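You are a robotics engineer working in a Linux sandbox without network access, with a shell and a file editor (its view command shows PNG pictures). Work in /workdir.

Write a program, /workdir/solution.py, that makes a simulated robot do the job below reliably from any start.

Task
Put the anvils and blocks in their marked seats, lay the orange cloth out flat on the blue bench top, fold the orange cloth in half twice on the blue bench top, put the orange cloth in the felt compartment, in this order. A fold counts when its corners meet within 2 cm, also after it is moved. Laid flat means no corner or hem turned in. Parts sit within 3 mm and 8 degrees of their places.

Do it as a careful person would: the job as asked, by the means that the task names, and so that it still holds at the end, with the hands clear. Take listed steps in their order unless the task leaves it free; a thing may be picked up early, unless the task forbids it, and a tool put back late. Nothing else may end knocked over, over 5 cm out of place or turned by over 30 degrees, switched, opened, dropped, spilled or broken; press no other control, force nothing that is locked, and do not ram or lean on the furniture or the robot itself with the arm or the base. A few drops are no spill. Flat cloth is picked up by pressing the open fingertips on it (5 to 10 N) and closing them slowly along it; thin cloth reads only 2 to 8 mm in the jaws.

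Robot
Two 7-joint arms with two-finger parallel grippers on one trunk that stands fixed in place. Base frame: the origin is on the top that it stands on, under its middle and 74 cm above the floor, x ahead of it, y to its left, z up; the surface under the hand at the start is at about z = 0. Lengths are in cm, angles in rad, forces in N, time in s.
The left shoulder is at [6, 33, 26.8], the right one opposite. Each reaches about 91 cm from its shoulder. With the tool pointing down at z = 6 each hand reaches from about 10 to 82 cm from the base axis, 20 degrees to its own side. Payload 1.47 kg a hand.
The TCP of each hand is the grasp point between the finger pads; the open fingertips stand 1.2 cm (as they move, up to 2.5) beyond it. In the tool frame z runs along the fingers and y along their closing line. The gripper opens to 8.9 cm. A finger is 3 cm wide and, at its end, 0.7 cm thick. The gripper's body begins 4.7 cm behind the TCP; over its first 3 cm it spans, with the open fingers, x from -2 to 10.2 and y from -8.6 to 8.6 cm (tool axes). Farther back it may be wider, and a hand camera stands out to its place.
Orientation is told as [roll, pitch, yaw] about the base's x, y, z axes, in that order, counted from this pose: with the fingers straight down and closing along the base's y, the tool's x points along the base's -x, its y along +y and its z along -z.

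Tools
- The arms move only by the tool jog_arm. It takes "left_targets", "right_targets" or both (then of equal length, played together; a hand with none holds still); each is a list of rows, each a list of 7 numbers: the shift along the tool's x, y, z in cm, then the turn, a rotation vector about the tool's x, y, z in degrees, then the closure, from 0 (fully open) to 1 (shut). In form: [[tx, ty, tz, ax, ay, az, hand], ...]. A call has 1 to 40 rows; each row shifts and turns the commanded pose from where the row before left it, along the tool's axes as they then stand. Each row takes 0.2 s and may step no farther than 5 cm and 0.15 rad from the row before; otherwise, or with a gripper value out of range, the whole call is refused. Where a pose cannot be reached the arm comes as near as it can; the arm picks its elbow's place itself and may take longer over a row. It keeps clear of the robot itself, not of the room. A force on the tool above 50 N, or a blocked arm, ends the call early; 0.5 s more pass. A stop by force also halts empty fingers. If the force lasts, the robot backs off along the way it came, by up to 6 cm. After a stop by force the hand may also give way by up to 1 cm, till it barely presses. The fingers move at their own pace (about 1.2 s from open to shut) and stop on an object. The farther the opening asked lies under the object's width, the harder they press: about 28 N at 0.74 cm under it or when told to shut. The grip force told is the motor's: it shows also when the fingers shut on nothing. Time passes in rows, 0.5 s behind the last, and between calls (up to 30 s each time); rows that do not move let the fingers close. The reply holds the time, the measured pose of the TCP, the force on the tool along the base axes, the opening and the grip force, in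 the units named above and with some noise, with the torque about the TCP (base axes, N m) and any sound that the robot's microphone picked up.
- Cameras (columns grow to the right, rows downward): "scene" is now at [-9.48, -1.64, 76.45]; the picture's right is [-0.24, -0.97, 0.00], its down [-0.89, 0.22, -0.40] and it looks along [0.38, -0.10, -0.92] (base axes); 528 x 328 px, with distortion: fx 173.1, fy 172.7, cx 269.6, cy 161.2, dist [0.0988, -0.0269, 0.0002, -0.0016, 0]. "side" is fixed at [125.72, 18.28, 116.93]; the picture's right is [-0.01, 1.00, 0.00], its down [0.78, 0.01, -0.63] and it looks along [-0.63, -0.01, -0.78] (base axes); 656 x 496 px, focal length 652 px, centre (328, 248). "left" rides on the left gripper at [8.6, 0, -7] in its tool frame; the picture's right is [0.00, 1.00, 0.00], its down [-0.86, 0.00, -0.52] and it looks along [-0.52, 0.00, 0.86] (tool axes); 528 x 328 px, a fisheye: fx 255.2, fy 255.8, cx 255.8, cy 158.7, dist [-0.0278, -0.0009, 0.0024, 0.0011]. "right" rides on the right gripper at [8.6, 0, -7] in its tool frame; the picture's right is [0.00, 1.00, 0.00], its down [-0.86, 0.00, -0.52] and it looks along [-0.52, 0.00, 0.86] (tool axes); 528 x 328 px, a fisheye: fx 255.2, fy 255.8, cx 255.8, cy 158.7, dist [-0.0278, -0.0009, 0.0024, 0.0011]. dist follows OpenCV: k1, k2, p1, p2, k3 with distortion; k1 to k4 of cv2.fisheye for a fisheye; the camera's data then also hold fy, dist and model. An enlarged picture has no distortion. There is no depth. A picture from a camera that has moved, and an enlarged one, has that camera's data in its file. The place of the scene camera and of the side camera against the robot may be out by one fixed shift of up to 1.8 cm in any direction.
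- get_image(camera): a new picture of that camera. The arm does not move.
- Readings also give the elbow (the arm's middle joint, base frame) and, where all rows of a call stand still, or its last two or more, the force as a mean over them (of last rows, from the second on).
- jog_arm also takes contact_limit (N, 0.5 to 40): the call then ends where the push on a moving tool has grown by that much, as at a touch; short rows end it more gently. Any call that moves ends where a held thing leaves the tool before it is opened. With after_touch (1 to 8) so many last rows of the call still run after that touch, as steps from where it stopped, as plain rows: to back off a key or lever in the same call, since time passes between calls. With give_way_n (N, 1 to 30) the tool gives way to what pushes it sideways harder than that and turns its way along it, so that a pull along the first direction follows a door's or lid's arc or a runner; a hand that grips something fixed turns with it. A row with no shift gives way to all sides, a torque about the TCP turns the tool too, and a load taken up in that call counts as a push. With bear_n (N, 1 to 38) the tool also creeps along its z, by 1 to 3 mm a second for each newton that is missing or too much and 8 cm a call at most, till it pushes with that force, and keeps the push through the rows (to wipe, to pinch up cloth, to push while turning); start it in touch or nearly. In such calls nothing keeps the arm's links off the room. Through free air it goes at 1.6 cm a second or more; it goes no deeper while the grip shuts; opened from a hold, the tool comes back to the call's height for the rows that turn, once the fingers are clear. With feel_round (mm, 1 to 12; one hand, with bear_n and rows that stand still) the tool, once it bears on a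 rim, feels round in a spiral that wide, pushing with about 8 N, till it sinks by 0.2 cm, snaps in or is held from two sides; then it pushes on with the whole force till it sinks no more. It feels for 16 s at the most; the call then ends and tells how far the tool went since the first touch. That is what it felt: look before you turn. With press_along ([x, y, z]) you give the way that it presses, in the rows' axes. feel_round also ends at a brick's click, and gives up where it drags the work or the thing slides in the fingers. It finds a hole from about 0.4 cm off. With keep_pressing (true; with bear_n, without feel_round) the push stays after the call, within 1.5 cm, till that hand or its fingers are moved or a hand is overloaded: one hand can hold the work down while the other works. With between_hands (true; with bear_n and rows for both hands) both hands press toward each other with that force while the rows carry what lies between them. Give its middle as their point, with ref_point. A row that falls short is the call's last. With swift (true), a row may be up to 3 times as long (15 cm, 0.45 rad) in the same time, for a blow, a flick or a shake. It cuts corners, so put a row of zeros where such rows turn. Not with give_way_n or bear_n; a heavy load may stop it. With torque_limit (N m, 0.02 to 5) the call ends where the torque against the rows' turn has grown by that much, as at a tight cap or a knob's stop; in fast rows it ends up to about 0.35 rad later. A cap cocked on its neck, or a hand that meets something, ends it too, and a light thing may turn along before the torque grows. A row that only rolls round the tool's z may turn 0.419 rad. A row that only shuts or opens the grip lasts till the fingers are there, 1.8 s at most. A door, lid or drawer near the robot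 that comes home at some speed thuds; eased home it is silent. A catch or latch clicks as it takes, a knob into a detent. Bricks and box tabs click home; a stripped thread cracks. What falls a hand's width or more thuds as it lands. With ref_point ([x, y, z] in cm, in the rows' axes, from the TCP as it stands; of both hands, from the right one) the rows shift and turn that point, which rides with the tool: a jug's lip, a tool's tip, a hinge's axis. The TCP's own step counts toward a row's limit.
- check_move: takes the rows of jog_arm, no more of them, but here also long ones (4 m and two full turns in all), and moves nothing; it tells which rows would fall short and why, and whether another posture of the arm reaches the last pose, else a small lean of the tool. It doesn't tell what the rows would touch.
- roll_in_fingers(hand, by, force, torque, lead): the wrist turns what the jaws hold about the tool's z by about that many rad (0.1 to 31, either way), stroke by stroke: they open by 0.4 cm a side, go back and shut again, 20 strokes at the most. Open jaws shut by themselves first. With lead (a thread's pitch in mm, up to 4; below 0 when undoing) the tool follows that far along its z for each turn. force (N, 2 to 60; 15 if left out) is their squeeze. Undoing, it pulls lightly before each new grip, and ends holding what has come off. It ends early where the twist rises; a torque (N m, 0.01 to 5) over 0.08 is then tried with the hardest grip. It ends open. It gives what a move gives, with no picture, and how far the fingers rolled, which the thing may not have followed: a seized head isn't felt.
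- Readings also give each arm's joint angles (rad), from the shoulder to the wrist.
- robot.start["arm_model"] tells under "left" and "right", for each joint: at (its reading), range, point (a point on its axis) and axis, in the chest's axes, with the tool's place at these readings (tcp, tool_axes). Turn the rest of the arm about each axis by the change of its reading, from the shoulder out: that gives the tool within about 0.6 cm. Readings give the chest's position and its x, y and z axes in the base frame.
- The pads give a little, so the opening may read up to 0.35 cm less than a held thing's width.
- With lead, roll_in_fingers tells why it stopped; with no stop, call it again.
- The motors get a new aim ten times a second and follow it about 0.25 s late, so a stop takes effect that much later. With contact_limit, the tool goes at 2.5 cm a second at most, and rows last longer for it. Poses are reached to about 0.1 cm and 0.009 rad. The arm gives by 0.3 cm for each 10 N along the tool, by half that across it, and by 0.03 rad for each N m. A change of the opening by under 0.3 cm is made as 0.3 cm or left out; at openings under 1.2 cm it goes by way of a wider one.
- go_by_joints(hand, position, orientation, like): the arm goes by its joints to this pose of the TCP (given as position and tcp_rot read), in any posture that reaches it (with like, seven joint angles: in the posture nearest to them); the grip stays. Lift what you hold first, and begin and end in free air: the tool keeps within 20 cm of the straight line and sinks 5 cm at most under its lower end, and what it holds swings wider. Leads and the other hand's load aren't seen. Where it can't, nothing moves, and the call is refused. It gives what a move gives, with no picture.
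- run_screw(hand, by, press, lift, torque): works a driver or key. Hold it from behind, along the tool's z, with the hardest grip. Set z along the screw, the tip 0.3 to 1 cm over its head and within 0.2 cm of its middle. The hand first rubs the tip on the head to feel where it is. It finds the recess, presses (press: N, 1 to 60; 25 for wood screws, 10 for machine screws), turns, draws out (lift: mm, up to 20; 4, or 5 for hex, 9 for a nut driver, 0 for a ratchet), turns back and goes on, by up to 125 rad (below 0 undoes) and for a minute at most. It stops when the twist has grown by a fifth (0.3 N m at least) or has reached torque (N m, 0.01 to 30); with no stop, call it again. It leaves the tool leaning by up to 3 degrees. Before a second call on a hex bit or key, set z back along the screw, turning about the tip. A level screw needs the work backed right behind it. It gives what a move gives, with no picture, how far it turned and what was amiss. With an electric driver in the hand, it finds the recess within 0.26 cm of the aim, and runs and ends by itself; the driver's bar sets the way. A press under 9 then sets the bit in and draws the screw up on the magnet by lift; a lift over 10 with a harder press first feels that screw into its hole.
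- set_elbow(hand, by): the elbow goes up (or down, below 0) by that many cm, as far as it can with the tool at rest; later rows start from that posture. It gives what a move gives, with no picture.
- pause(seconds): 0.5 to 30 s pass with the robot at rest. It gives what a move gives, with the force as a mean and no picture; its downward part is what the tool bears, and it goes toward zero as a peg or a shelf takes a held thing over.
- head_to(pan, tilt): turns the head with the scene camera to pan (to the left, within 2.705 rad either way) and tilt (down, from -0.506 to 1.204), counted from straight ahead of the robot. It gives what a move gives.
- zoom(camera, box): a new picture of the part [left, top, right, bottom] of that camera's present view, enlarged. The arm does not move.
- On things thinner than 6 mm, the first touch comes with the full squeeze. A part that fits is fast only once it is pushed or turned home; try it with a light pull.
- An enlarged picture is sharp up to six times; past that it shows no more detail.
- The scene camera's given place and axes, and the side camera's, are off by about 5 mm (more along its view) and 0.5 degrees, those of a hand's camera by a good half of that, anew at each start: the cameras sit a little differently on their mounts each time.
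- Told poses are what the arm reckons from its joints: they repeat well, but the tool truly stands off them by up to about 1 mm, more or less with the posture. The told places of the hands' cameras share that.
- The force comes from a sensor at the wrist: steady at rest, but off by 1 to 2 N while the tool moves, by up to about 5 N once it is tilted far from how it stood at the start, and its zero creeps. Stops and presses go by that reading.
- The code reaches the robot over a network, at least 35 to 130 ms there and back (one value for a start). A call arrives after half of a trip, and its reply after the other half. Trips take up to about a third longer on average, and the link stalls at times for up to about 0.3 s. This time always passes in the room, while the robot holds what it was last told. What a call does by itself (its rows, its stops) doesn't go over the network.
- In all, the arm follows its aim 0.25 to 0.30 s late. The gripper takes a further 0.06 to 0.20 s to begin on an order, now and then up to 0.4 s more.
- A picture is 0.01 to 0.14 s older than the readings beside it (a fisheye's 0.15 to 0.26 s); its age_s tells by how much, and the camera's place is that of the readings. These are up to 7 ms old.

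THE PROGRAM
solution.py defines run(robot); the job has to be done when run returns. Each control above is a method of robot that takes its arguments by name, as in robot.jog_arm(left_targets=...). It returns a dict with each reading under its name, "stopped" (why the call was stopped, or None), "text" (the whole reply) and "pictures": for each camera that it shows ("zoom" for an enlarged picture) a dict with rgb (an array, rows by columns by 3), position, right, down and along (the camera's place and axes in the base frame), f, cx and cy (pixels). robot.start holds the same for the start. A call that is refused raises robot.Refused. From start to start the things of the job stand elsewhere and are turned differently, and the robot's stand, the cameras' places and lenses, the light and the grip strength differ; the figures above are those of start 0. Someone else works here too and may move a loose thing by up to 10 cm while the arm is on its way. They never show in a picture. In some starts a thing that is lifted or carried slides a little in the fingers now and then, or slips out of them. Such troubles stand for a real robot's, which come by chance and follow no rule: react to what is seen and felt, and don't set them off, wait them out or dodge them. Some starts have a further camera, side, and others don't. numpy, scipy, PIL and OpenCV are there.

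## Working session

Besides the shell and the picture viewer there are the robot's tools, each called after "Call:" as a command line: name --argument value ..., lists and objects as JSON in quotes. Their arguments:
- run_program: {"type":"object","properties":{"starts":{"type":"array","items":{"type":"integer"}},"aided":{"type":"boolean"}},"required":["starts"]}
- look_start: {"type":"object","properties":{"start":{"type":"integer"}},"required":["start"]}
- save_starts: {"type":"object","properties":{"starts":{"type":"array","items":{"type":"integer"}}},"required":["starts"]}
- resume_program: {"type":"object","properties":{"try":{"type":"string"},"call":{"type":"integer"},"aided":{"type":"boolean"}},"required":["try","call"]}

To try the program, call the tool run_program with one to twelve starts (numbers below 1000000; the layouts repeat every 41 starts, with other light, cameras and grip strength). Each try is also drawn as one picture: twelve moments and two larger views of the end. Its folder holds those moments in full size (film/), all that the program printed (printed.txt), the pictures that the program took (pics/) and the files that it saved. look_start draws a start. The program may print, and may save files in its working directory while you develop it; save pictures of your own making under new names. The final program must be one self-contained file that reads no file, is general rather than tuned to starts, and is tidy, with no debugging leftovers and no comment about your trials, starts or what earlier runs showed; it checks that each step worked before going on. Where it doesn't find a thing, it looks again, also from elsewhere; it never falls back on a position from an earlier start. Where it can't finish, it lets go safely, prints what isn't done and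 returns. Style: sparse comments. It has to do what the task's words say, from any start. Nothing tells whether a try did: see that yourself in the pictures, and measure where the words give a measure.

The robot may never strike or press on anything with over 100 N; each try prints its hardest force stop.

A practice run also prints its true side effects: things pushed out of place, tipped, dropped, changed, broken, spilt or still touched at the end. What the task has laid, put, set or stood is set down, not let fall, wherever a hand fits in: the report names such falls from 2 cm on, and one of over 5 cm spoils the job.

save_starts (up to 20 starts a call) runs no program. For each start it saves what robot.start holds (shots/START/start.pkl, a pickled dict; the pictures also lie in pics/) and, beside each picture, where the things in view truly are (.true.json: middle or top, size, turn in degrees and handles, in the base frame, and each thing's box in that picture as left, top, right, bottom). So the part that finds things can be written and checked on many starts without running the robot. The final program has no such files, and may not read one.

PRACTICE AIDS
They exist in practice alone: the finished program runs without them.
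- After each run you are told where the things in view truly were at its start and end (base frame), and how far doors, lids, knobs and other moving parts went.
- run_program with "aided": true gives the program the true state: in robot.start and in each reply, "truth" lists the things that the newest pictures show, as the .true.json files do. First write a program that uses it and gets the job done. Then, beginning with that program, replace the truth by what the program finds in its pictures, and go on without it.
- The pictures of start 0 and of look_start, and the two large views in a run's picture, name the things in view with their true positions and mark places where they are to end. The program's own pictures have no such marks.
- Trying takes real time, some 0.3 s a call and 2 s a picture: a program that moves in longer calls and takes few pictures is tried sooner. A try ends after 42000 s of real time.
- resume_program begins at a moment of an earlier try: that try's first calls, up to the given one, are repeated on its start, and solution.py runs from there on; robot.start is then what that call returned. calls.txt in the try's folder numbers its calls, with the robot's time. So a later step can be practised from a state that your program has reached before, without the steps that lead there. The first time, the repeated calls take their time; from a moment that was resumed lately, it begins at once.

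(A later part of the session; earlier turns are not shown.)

```bash
cd /workdir; cat t49.py; cat t47.py; cat t38.py
```

```text
from dev import *
load_src(globals(),"base","shapes","vision")
cv2.setNumThreads(2)
R=pickle.load(open('det.pkl','rb'))
Q=dict(th=.55,top=4.0,med=11,show=0,count=4,wide=50,start=165,lam=7,sig=2.2,gam=.3,near=.7,out=.2,lim=1.85,all=0,disc=0)
for a in sys.argv[1:]: k,v=a.split('='); Q[k]=eval(v)
def spread(points,eye,at):
    if not len(points): return 9
    rays=unit(points-eye)*norm(at-eye); return norm(rays[:,None]-rays).max()
K=[[cv2.getGaborKernel((41,41),Q['sig'],a,Q['lam'],Q['gam'],psi) for psi in (0,np.pi/2)] for a in np.radians(np.arange(-15,106,7.5))]
def energy(r):
    tone=np.log(np.float32(r['rgb'])+40); out=[]
    for pair in K:
        e=sum(cv2.filter2D(tone,-1,k-k.mean())**2 for k in pair)
        out.append((e/np.percentile(e[r['cloth']],40,0)).mean(-1))
    return np.sqrt(np.max(out,0))
def tip(r):
    s,k=np.meshgrid(np.arange(-Q['wide'],Q['wide']+1),np.arange(Q['start'],30,-1),indexing='ij')
    x,y=k+s//2+s%2,k-s//2
    r['E']=energy(r)
    stop=(r['E'][y,x]>Q['top'])|~r['cloth'][y,x]
    first=ndimage.median_filter(np.where(stop.any(1),stop.argmax(1),0),Q['med'])
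    if Q['disc']: first=ndimage.grey_opening(first,structure=-np.abs(np.arange(-Q['disc'],Q['disc']+1))*1.0).astype(int).clip(0)
    i=ndimage.uniform_filter1d(first.astype(float),9).argmax()
    return r['places'][y[i,first[i]],x[i,first[i]]]-r['inward']*Q['out'],(x[np.arange(len(first)),first],y[np.arange(len(first)),first])
for r in R:
    T=r['T']; mid=r['corner']; app=spread(T,r['eye'],mid)
    ok=(r['strength']>Q['th'])&((r['found']-mid)@r['inward']>-3)
    C=r['found'][ok][:Q['count']]; t,line=tip(r)
    allc=C if len(C) and norm(C-t).min()<Q['near'] else np.vstack([C,t])
    r.update(app=app,err=norm(T[:,None]-T).max(),e0=spread(C,r['eye'],mid),e1=spread(allc,r['eye'],mid),C=C,t=t,line=line)
L=Q['lim']
for e in ('e0','e1'):
    d=np.array([r[e]-r['app'] for r in R]); app=np.array([r['app'] for r in R])
    print(e,'views',len(R),'under>.3 (app>1.7)',((d<-.3)&(app>1.7)&(d+app<L)).sum(),'of',(app>1.7).sum(),' over (app<1.7)',((d+app>L)&(app<1.7)).sum(),'of',(app<1.7).sum(),'median d',np.median(d))
G={}
for r in R: G.setdefault((r['run'],r['s'],r['n']),[]).append(r)
for key,g in sorted(G.items(),key=lambda kg:kg[1][0]['err']):
    if len(g)>1 and Q['show']: print(key,g[0]['stage'],'%.2f'%g[0]['err'],np.array([r['app'] for r in g]).round(1),np.array([r['e1'] for r in g]).round(1))
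bad=[r for r in R if (r['e1']>L and r['app']<1.7) or (r['app']>1.7 and r['e1']<min(L,r['app']-.3))]
ims=[]
for r in sorted(bad,key=lambda r:r['app'])[:32]:
    im=r['rgb'][...,::-1].copy(); P0=r['places'][0,0]; A=np.array([r['places'][0,1]-P0,r['places'][1,0]-P0]); pix=lambda p:tuple(np.clip(np.round(A@(p-P0)/.0016),-99,999).astype(int).tolist())
    im[r['E']>Q['top']]//=2
    im[r['line'][1],r['line'][0]]=(255,255,0)
    for p in r['T']: cv2.circle(im,pix(r['eye']+(p-r['eye'])*(P0[2]-r['eye'][2])/(p[2]-r['eye'][2])),2,(255,255,255),-1)
    for p in r['C']: cv2.circle(im,pix(p),5,(0,255,0),1)
    cv2.circle(im,pix(r['t']),4,(255,0,255),1)
    cv2.putText(im,f"{r['run']}/{r['s']}#{r['n']}.{r['k']} a{r['app']:.1f} e{r['e1']:.1f}",(1,10),0,.38,(0,255,255),1); ims.append(im)
ims+=[np.zeros_like(ims[0])]*(-len(ims)%8)
cv2.imwrite('pics/m.png',np.vstack([np.hstack(ims[i:i+8]) for i in range(0,len(ims),8)]))
"""t47.py : cache chevrons and line maps of all four-corner views"""
import os; os.environ['OMP_NUM_THREADS']=os.environ['OPENBLAS_NUM_THREADS']='1'
from dev import *
load_src(globals(),"base","shapes","vision","survey","cloth",'spread','fold'); exec(DEVSRC); exec(open('det.py').read())
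for a in sys.argv[1:]: k,v=a.split('='); P[k]=eval(v)
cv2.setNumThreads(1)
def debug(*a): pass
F=[o for o in pickle.load(open('fronts.pkl','rb')) if o['stage']!='f1' and o['run']>=43]
def one(o):
    d=unplain(pickle.load(open(o['file'],'rb'))); out=[]
    for k,v in enumerate(d.get('views',[d['view']])):
        found,strength,places,lines,cloth,tone=layer_corners(v,d['corner'],d['inward'],CASE.placed(d['case']))
        out.append(dict(o,k=k,found=found,strength=strength,places=np.float32(places),lines=np.float16(lines),cloth=cloth,eye=v.pose.p,rgb=np.uint8(sample(v.rgb,v.project(places)))))
    return out
from multiprocessing import Pool
with Pool(2) as p: R=sum(p.map(one,F),[])
pickle.dump(R,open('det.pkl','wb')); print(len(R))
"""collect the inspection pictures: fronts.pkl"""
from dev import *
import re
load_src(globals(),"base","shapes","vision","survey","cloth"); exec(DEVSRC)
out=[]
for f in sorted(glob.glob('runs/0*/log.txt')):
    run,s=int(f[5:8]),int(re.search(r'start(\d+)',f)[1])
    if run<35: continue
    stage=None
    for l in open(f):
        m=re.search(r'ACT: (f1|f2|st)$',l.strip())
        if m: stage=m[1]
        m=re.search(r'front: #(\d+)',l)
        if m:
            d=kept(run,s,int(m[1]))
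            t=[t for t in d['truth'] or [] if t['name']=='orange cloth']
            if not t: continue
            out.append(dict(run=run,s=s,n=int(m[1]),stage=stage,T=np.array(t[0]['own_corners']),corner=d['corner'],inward=d['inward'],file=glob.glob(f'runs/{run:03d}_start{s}/d{int(m[1]):03d}_*')[0]))
pickle.dump(out,open('fronts.pkl','wb'))
import collections; print(collections.Counter((o['run'],o['stage']) for o in out))
```

```bash
cd /workdir; cat src/base.py src/main.py src/devhooks.py src/run_all.py
```

```text
from itertools import combinations, product

import cv2
import numpy as np
from scipy import ndimage
from scipy.optimize import least_squares
from scipy.spatial.transform import Rotation

HANDS = ("left", "right")
OTHER = {"left": "right", "right": "left"}
SIDE = {"left": 1, "right": -1}
UP = np.array([0.0, 0.0, 1.0])
TOOL_DOWN = np.diag([-1.0, 1.0, -1.0])
CAMERA_AT = np.array([8.6, 0.0, -7.0])
CAMERA_TILT = np.radians(31.1)
FULL_OPEN = 8.9


class Trouble(Exception):
    """A step did not work out."""


def unit(v):
    v = np.asarray(v, float)
    return v / np.maximum(np.linalg.norm(v, axis=-1, keepdims=True), 1e-12)


def norm(v):
    return np.linalg.norm(v, axis=-1)


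def turn(rotvec):
    return Rotation.from_rotvec(rotvec).as_matrix()


def rotvec(R):
    return Rotation.from_matrix(R).as_rotvec()


def heading(v):
    return np.arctan2(v[1], v[0])


def level(angle):
    return np.array([np.cos(angle), np.sin(angle), 0.0])


def wrap(angle):
    return (angle + np.pi) % (2 * np.pi) - np.pi


def at_height(p, z):
    return np.array([p[0], p[1], z], float)


class Pose:
    def __init__(self, p=(0, 0, 0), R=np.eye(3)):
        self.p, self.R = np.array(p, float), np.array(R, float)

    def __call__(self, points):
        return np.asarray(points, float) @ self.R.T + self.p

    def __matmul__(self, other):
        return Pose(self(other.p), self.R @ other.R)

    def inv(self):
        return Pose(-self.R.T @ self.p, self.R.T)

    def shifted(self, by):
        return Pose(self.p + by, self.R)


def tip_reach(width):
    """How far the fingertips stand beyond the TCP; they swing on 5.5 cm links."""
    return np.sqrt(5.5 ** 2 - (3.55 - (FULL_OPEN - width) / 2) ** 2) - 3.0


def tool_axes(yaw, lean=(0, 0, 0)):
    """Tool turned by yaw, with its fingers leaning from straight down toward the level vector lean (rad)."""
    return turn(np.cross(lean, UP)) @ turn(UP * yaw) @ TOOL_DOWN


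def tool_yaw(R):
    return np.arctan2(-R[1, 0] - R[0, 1], R[1, 1] - R[0, 0])


def tool_lean(R):
    return unit(at_height(R[:, 2], 0)) * (np.pi - tilt_of(R))


def tilt_of(R):
    return np.arccos(np.clip(R[2, 2], -1, 1))


class View:
    """A picture with its camera."""

    def __init__(self, picture, mount=Pose(), fingers=(), gain=1.0):
        self.rgb, self.fingers = picture["rgb"], fingers
        self.tint(gain)
        axes = np.array([picture["right"], picture["down"], picture["along"]], float).T
        self.told = Pose(picture["position"], Rotation.from_matrix(axes).as_matrix())
        self.pose = self.told @ mount
        self.f = np.array([picture["f"], picture.get("fy", picture["f"])], float)
        self.centre = np.array([picture["cx"], picture["cy"]], float)
        self.size = np.array(self.rgb.shape[1::-1])
        self.lens = None
        if picture.get("model"):
            k = picture["dist"]
            if picture["model"] == "fisheye":
                a = np.linspace(0, 1.5, 400)
                self.lens = np.tan(a), a * (1 + k[0] * a ** 2 + k[1] * a ** 4 + k[2] * a ** 6 + k[3] * a ** 8)
            else:
                r = np.linspace(0, 1.9, 400)
                self.lens = r, np.maximum.accumulate(r * (1 + k[0] * r ** 2 + k[1] * r ** 4 + k[4] * r ** 6))

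    def tint(self, gain):
        self.rgb, self.tone = np.uint8(np.minimum(self.rgb * gain + 0.5, 255)), None

    def project(self, points):
        q = (np.asarray(points, float) - self.pose.p) @ self.pose.R
        xy = q[..., :2] / np.maximum(q[..., 2:], 1e-3)
        if self.lens:
            r = np.maximum(norm(xy), 1e-9)
            xy = xy * (np.interp(r, *self.lens, right=50) / r)[..., None]
        return xy * self.f + self.centre

    def rays(self, pixels):
        xy = (np.asarray(pixels, float) - self.centre) / self.f
        if self.lens:
            r = np.maximum(norm(xy), 1e-9)
            xy = xy * (np.interp(r, *self.lens[::-1]) / r)[..., None]
        return unit(np.concatenate([xy, np.ones_like(xy[..., :1])], -1) @ self.pose.R.T)

    def on_level(self, pixels, z):
        d = self.rays(pixels)
        return self.pose.p + d * (z - self.pose.p[2]) / np.minimum(d[..., 2:], -1e-3)

    def inside(self, pixels, margin=0):
        return np.all((pixels >= margin) & (pixels <= self.size - 1 - margin), -1)


class Rig:
    """The two arms and their cameras, moved by poses in the base frame."""

    def __init__(self, robot):
        self.robot = robot
        self.state = dict(robot.start)
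        self.opening = {h: self.width(h) if self.state[h + "_finger_force"] < 5 else 0.0 for h in HANDS}
        self.mount = dict.fromkeys((*HANDS, "scene"), Pose())
        self.gain = dict.fromkeys(self.mount, 1.0)
        self.shoulder = {"left": np.array([6, 33, 26.8]), "right": np.array([6, -33, 26.8])}
        self.lens = {}

    def note(self, reply):
        self.state.update(reply)
        return reply

    def pose(self, hand):
        R = Rotation.from_euler("xyz", self.state[hand + "_tcp_rot"]).as_matrix() @ TOOL_DOWN
        return Pose(self.state[hand + "_position"], R)

    def width(self, hand):
        return self.state[hand + "_width"]

    def force(self, hand):
        return np.array(self.state[hand + "_ft_force"], float)

    def fingers(self):
        return [solid.placed(self.pose(h)) for h in HANDS for solid in gripper_solids(self.width(h))]

    def last_joint(self, hand):
        return self.state[hand + "_joint angles"][6] * SIDE[hand]

    def wrist_turn(self, hand, pose):
        """The tool's yaw counted from the middle of the last joint's range."""
        return wrap(tool_yaw(pose.R) - heading(pose([0, 0, -25]) - self.shoulder[hand]) - np.pi)

    def path(self, hand, goals, step, swing, counts=None):
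        """Poses from the present one through the goals, never turning the wrist through its stop."""
        start = self.pose(hand)
        twist = self.last_joint(hand) + wrap(self.wrist_turn(hand, start) - self.last_joint(hand))
        legs = []
        for i, goal in enumerate(goals):
            yaw0, lean0, lean1 = tool_yaw(start.R), tool_lean(start.R), tool_lean(goal.R)
            spin = wrap(tool_yaw(goal.R) - yaw0)
            change = self.wrist_turn(hand, goal) - twist
            if abs(spin) > 0.3 or norm(goal.p - start.p) > 15:
                spin = change + wrap(spin - change)
            twist += spin + wrap(change - spin)
            n = counts[i] if counts else int(max(1, np.ceil(norm(goal.p - start.p) / step),
                                                 np.ceil(np.hypot(spin, 1.3 * norm(lean1 - lean0)) / swing)))
            legs.append([Pose(start.p + (goal.p - start.p) * s, tool_axes(yaw0 + spin * s, lean0 + (lean1 - lean0) * s))
                         for s in np.arange(1, n + 1) / n])
            start = goal
        return legs

    def rows(self, start, poses, openings):
        out = []
        for pose, opening in zip(poses, openings):
            step = start.inv() @ pose
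            closure = float(np.clip(1 - opening / FULL_OPEN, 0, 1))
            out.append([*step.p.tolist(), *np.degrees(rotvec(step.R)).tolist(), closure])
            start = pose
        return out

    def jog(self, rows, **options):
        for i in range(0, len(next(iter(rows.values()))), 40):
            reply = self.note(self.robot.jog_arm(**{h + "_targets": r[i:i + 40] for h, r in rows.items()}, **options))
            debug("jog", {h: self.pose(h).p for h in rows}, (reply["stopped"] or "")[:90], [l[:300] for l in reply["text"].split("\n") if "out of reach" in l] or "")
            if reply["stopped"] or "out of reach" in reply["text"]:
                return False
        return True

    def move(self, goals, opening=None, step=4.0, swing=0.125, rest=0, **options):
        """Take each hand in goals through its poses, together; tells whether they came through."""
        goals = {h: [g] if isinstance(g, Pose) else list(g) for h, g in goals.items()}
        counts = np.max([[len(leg) for leg in self.path(h, g, step, swing)] for h, g in goals.items()], 0).tolist()
        rows = {}
        for h, g in goals.items():
            poses = sum(self.path(h, g, step, swing, counts), []) + g[-1:] * rest
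            self.opening[h] = self.opening[h] if opening is None else opening
            rows[h] = self.rows(self.pose(h), poses, [self.opening[h]] * len(poses))
        return self.jog(rows, **options)

    def stroke(self, shifts, openings, **options):
        """Shift the hands from where they were last sent, a row for each shift, so that a push is kept up."""
        rows = {}
        for h, way in shifts.items():
            widths = openings[h] if isinstance(openings, dict) else openings
            rows[h] = self.rows(self.pose(h), [self.pose(h).shifted(by) for by in way], widths)
            self.opening[h] = widths[-1]
        return self.jog(rows, **options)

    def route(self, hand, goal, height=16.0):
        """Up, across and down to the goal."""
        ends = self.pose(hand), goal
        return [Pose(at_height(end.p, max(end.p[2], height)), end.R) for end in ends] + [goal]

    def travel(self, hand, goal, opening=None):
        if self.move({hand: self.route(hand, goal)}, opening, rest=2):
            return
        if not self.state["stopped"]:
            self.unbend(hand)
        if not self.move({hand: self.route(hand, goal, 22)}, opening, rest=2):
            raise Trouble(f"the {hand} hand was stopped on its way")

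    def repose(self, hand, pose):
        """Go to the pose by the joints, into the posture with the elbow up."""
        like = [-SIDE[hand] * heading(pose.p - self.shoulder[hand]), 0.3, 0, 2, 0, 1.2, SIDE[hand] * self.wrist_turn(hand, pose)]
        try:
            self.note(self.robot.go_by_joints(hand=hand, position=pose.p.tolist(), like=list(map(float, like)),
                                              orientation=Rotation.from_matrix(pose.R @ TOOL_DOWN).as_euler("xyz").tolist()))
            debug("reposed", hand, self.state[hand + "_joint angles"], self.state["stopped"])
        except self.robot.Refused as refusal:
            print(refusal)

    def unbend(self, hand):
        """Bring an arm that has run out of reach back to an easy place."""
        out = at_height(self.pose(hand).p - self.shoulder[hand], 0)
        self.repose(hand, Pose(self.shoulder[hand] + unit(out) * np.clip(norm(out) - 10, 30, 50), tool_axes(heading(out) + np.pi)))

    def park(self, hand):
        outward = 0.7 * SIDE[hand]
        place = self.shoulder[hand] + 30 * level(outward) + 2 * UP
        if norm(self.pose(hand).p - place) > 3:
            self.travel(hand, Pose(place, tool_axes(outward + np.pi + np.clip(self.last_joint(hand), -2.4, 2.4))))

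    def reaches(self, hand, goals):
        poses = sum(self.path(hand, goals, 12.0, 0.5), [])
        try:
            reply = self.robot.check_move(**{hand + "_targets": self.rows(self.pose(hand), poses, [4.0] * len(poses))})
        except self.robot.Refused as refusal:
            debug("refused", str(refusal))
            return False
        debug("check", reply["text"][:300])
        return "fall short" not in reply["text"]

    def grip(self, hand, opening, rows=1, rest=0):
        openings = np.linspace(self.opening[hand], opening, rows + 1)[1:].tolist() + [opening] * rest
        return self.stroke({hand: np.zeros((len(openings), 3))}, openings)

    def picture(self, camera):
        picture = self.note(self.robot.get_image(camera=camera))["pictures"][camera]
        view = View(picture, self.mount[camera], self.fingers(), self.gain[camera])
        if camera in HANDS:
            self.lens[camera] = View(picture)
            self.lens[camera].pose = self.pose(camera).inv() @ view.told
        return view

    def close_up(self, hand, point, radius):
        """An enlarged picture of a ball round the point."""
        if hand not in self.lens:
            self.picture(hand)
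        lens = self.lens[hand]
        q = self.pose(hand).inv()(point)
        half = min(lens.f[0] * np.arctan(radius / norm(q - lens.pose.p)), lens.size[1] / 2 - 1)
        middle = np.clip(lens.project(q), half, lens.size - 1 - half)
        box = np.round([*(middle - half), *(middle + half)]).astype(int).tolist()
        picture = self.note(self.robot.zoom(camera=hand, box=box))["pictures"]["zoom"]
        return View(picture, self.mount[hand], self.fingers(), self.gain[hand])


def camera_pose(target, distance, yaw, slant=0.0):
    """Tool pose whose camera looks at target, heading yaw, slant rad up from straight down."""
    R = tool_axes(yaw, level(yaw) * (slant - CAMERA_TILT))
    sight = level(yaw) * np.sin(slant) - UP * np.cos(slant)
    return Pose(np.asarray(target) - sight * distance - R @ CAMERA_AT, R)


def tips_at(point, R, width=0.0):
    return Pose(np.asarray(point) - R[:, 2] * tip_reach(width), R)


CLOTH_STEPS = ["laying the cloth out flat", "folding it twice", "putting it in the felt compartment"]


def stand_clear(rig):
    """Set down whatever is still held, open the hands and park them."""
    for hand in HANDS:
        try:
            if rig.state[hand + "_finger_force"] > 5:
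                tool = rig.pose(hand)
                rig.move({hand: Pose(at_height(tool.p, min(tool.p[2], 4)), tool.R)}, step=0.5, contact_limit=5)
                rig.grip(hand, rig.width(hand) + 1.5, rows=4, rest=2)
            rig.park(hand)
        except (Trouble, rig.robot.Refused) as trouble:
            print(trouble)


def run(robot):
    rig, folding, undone = Rig(robot), None, ["seating the anvils and blocks"] + CLOTH_STEPS
    debug("begin", rig)
    try:
        site = Site(rig)
        Seating(site).run()
        undone = CLOTH_STEPS
        folding = Folding(site)
        folding.run()
        print("The parts are seated and the folded cloth is in the felt compartment.")
    except Exception as trouble:
        debug("CRASH", traceback.format_exc()[-900:])
        print(f"Stopped: {trouble}. Not done: {', '.join(undone[folding.steps_done if folding else 0:])}.")
    stand_clear(rig)
    debug("ACT", "DONE", fold_error(15))


import pickle, time, traceback
np.set_printoptions(precision=2, suppress=True, linewidth=250)
V = {}
DEV = dict(t0=time.time(), n=0, rig=None, limit=1500, log=open("log.txt", "w"))
TN = {'flat anvil': 'flat anvil', 'vee anvil': 'vee anvil', 'steel block': 'steel hardness block', 'brass block': 'brass hardness block'}


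def plain(x):
    if isinstance(x, View):
        return dict(kind="view", rgb=x.rgb, told=plain(x.told), pose=plain(x.pose), f=x.f, centre=x.centre, lens=x.lens,
                    fingers=[(s.half, plain(s.pose), s.round) for s in x.fingers])
    if isinstance(x, Pose):
        return dict(kind="pose", p=x.p, R=x.R)
    if isinstance(x, dict):
        return {k: plain(v) for k, v in x.items()}
    if isinstance(x, (list, tuple)):
        return [plain(v) for v in x]
    return x


def truth(name):
    for t in DEV["rig"].state.get("truth") or []:
        if t["name"] == TN.get(name, name):
            return t


def keep(tag, **items):
    DEV["n"] += 1
    rig = DEV["rig"]
    items.update(truth=rig.state.get("truth"), tools={h: rig.pose(h) for h in HANDS})
    pickle.dump(plain(items), open(f"d{DEV['n']:03d}_{tag.replace(' ', '_')}.pkl", "wb"))
    return f"#{DEV['n']}"


def debug(tag, *a):
    if tag == "begin":
        DEV.update(rig=a[0], t0=time.time())
        return
    if tag == "note":
        a[0].note = a[1:]
        return
    if tag == "open corner":
        job, corner, outward = a
        rig = job.rig
        debug("hand", dict(keep=1, view=rig.close_up("right", corner, 6)), cloth_truth(job), fold_error(15))
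        return
    if tag == "found":
        job, views = a
        a = [keep(tag, views=views, parts=job.parts, case=job.site.case)]
        a += [(n[:3], job.site.case.inv()(p.p), round(np.degrees(tilt_of(p.R)))) for n, p in job.parts.items()]
    elif tag == "peek":
        a = [keep(tag, view=peek(a[0], a[1])), *a[2:], cloth_truth(a[0])]
    elif len(a) == 5 and isinstance(a[1], View):
        name, view, before, after, agreement = a
        t = truth(name)
        a = [keep(tag, name=name, view=view, before=before, after=after), name, "shift", after.p - before.p,
             "turn", np.degrees(rotvec(after.R @ before.R.T)), agreement]
        if t and tag != "seat row":
            a += ["seen-true", after.p - t["centre"], "tilt", np.degrees(tilt_of(after.R)), t["tilt"], "yaw", t["yaw"]]
    elif a and isinstance(a[0], dict) and a[0].pop("keep", 0):
        a = [keep(tag, **a[0]), *a[1:]]
    sim = DEV["rig"].state.get("time", 0) if DEV["rig"] else 0
    text = " ".join(f"{x:.2f}" if isinstance(x, float) else str(x) for x in a).replace("array", "").replace("\n", " | ")
    print(f"[{sim:.0f} {time.time() - DEV['t0']:.0f}] {tag}: {text}", file=DEV["log"], flush=True)
    if time.time() - DEV["t0"] > DEV["limit"]:
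        DEV["limit"] = 1e9
        raise OutOfTime()


class OutOfTime(BaseException):
    pass


def start_number(robot):
    return {(36.9, 28.0, 36.0): 0, (38.7, 25.4, 28.2): 1, (41.9, 19.7, 29.9): 2, (44.3, 29.9, 25.5): 3, (35.0, 30.2, 35.0): 4, (42.1, 32.0, 29.1): 5, (32.9, 21.2, 36.1): 6, (42.1, 33.0, 25.8): 7, (38.8, 25.3, 30.4): 8, (47.7, 39.8, 27.7): 9, (37.1, 27.6, 36.2): 10, (39.1, 24.6, 32.8): 11, (39.8, 23.7, 29.6): 12, (37.8, 26.8, 30.9): 13, (50.3, 32.8, 28.1): 14, (44.3, 29.8, 31.8): 15, (39.1, 24.7, 28.7): 16, (37.3, 27.4, 30.6): 17, (37.9, 26.5, 32.2): 18, (42.1, 32.8, 27.7): 19, (51.4, 42.1, 31.3): 20, (43.1, 35.1, 28.6): 21, (42.6, 18.0, 28.6): 22, (39.9, 33.6, 29.7): 23, (41.9, 27.6, 28.2): 24, (39.2, 30.9, 27.6): 25, (36.4, 28.4, 31.4): 26, (41.1, 34.0, 28.0): 27, (49.8, 37.1, 35.6): 28, (50.0, 35.0, 30.5): 29}.get(tuple(round(float(x), 1) for x in robot.start["left_position"]), -1)


def cloth_truth(job):
    t = truth("orange cloth")
    return t and (np.round(job.site.case.inv()(t["own_corners"]), 1).tolist(), t["top_z"], t.get("lies_open"))


def fold_error(length):
    t = truth("orange cloth")
    if not t:
        return None
    c = np.array(t["own_corners"])
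    d = norm(c[:, None] - c)
    return "ERR", round(float(d.max() if length < 20 else min(max(d[0, 1], d[2, 3]), max(d[0, 3], d[1, 2]))), 2)


def peek(job, point):
    rig = job.rig
    camera = "side" if "side" in rig.robot.start["pictures"] else "scene"
    wide = View(rig.robot.start["pictures"][camera])
    point = at_height(point, point[2] * 0.55)
    half = wide.f[0] * 21 / norm(point - wide.pose.p)
    m = np.clip(wide.project(point), half, wide.size - 1 - half)
    reply = rig.note(rig.robot.zoom(camera=camera, box=np.round([*(m - half), *(m + half)]).astype(int).tolist()))
    return View(reply["pictures"]["zoom"])


whole_job, _apart = run, Folding.corners_apart


def corners_apart(self, stacks):
    apart, t = _apart(self, stacks), truth("orange cloth")
    if t:
        c = np.array(t["own_corners"])
        near = {h: c[norm(c - s[0]) < 10] for h, s in stacks.items()}
        true = [h for h, n in near.items() if (norm(n[:, None] - n).max() > 2 if len(n) else h in apart and not DEV.get("again"))]
        DEV["again"] = bool(true) and not DEV.get("again")
        debug("GATE", apart, true)
        return true
    return apart


Folding.corners_apart = corners_apart


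def run(robot):
    DEV["limit"] = 10500
    try:
        whole_job(robot)
    except OutOfTime:
        debug("CRASH", "OutOfTime")
```

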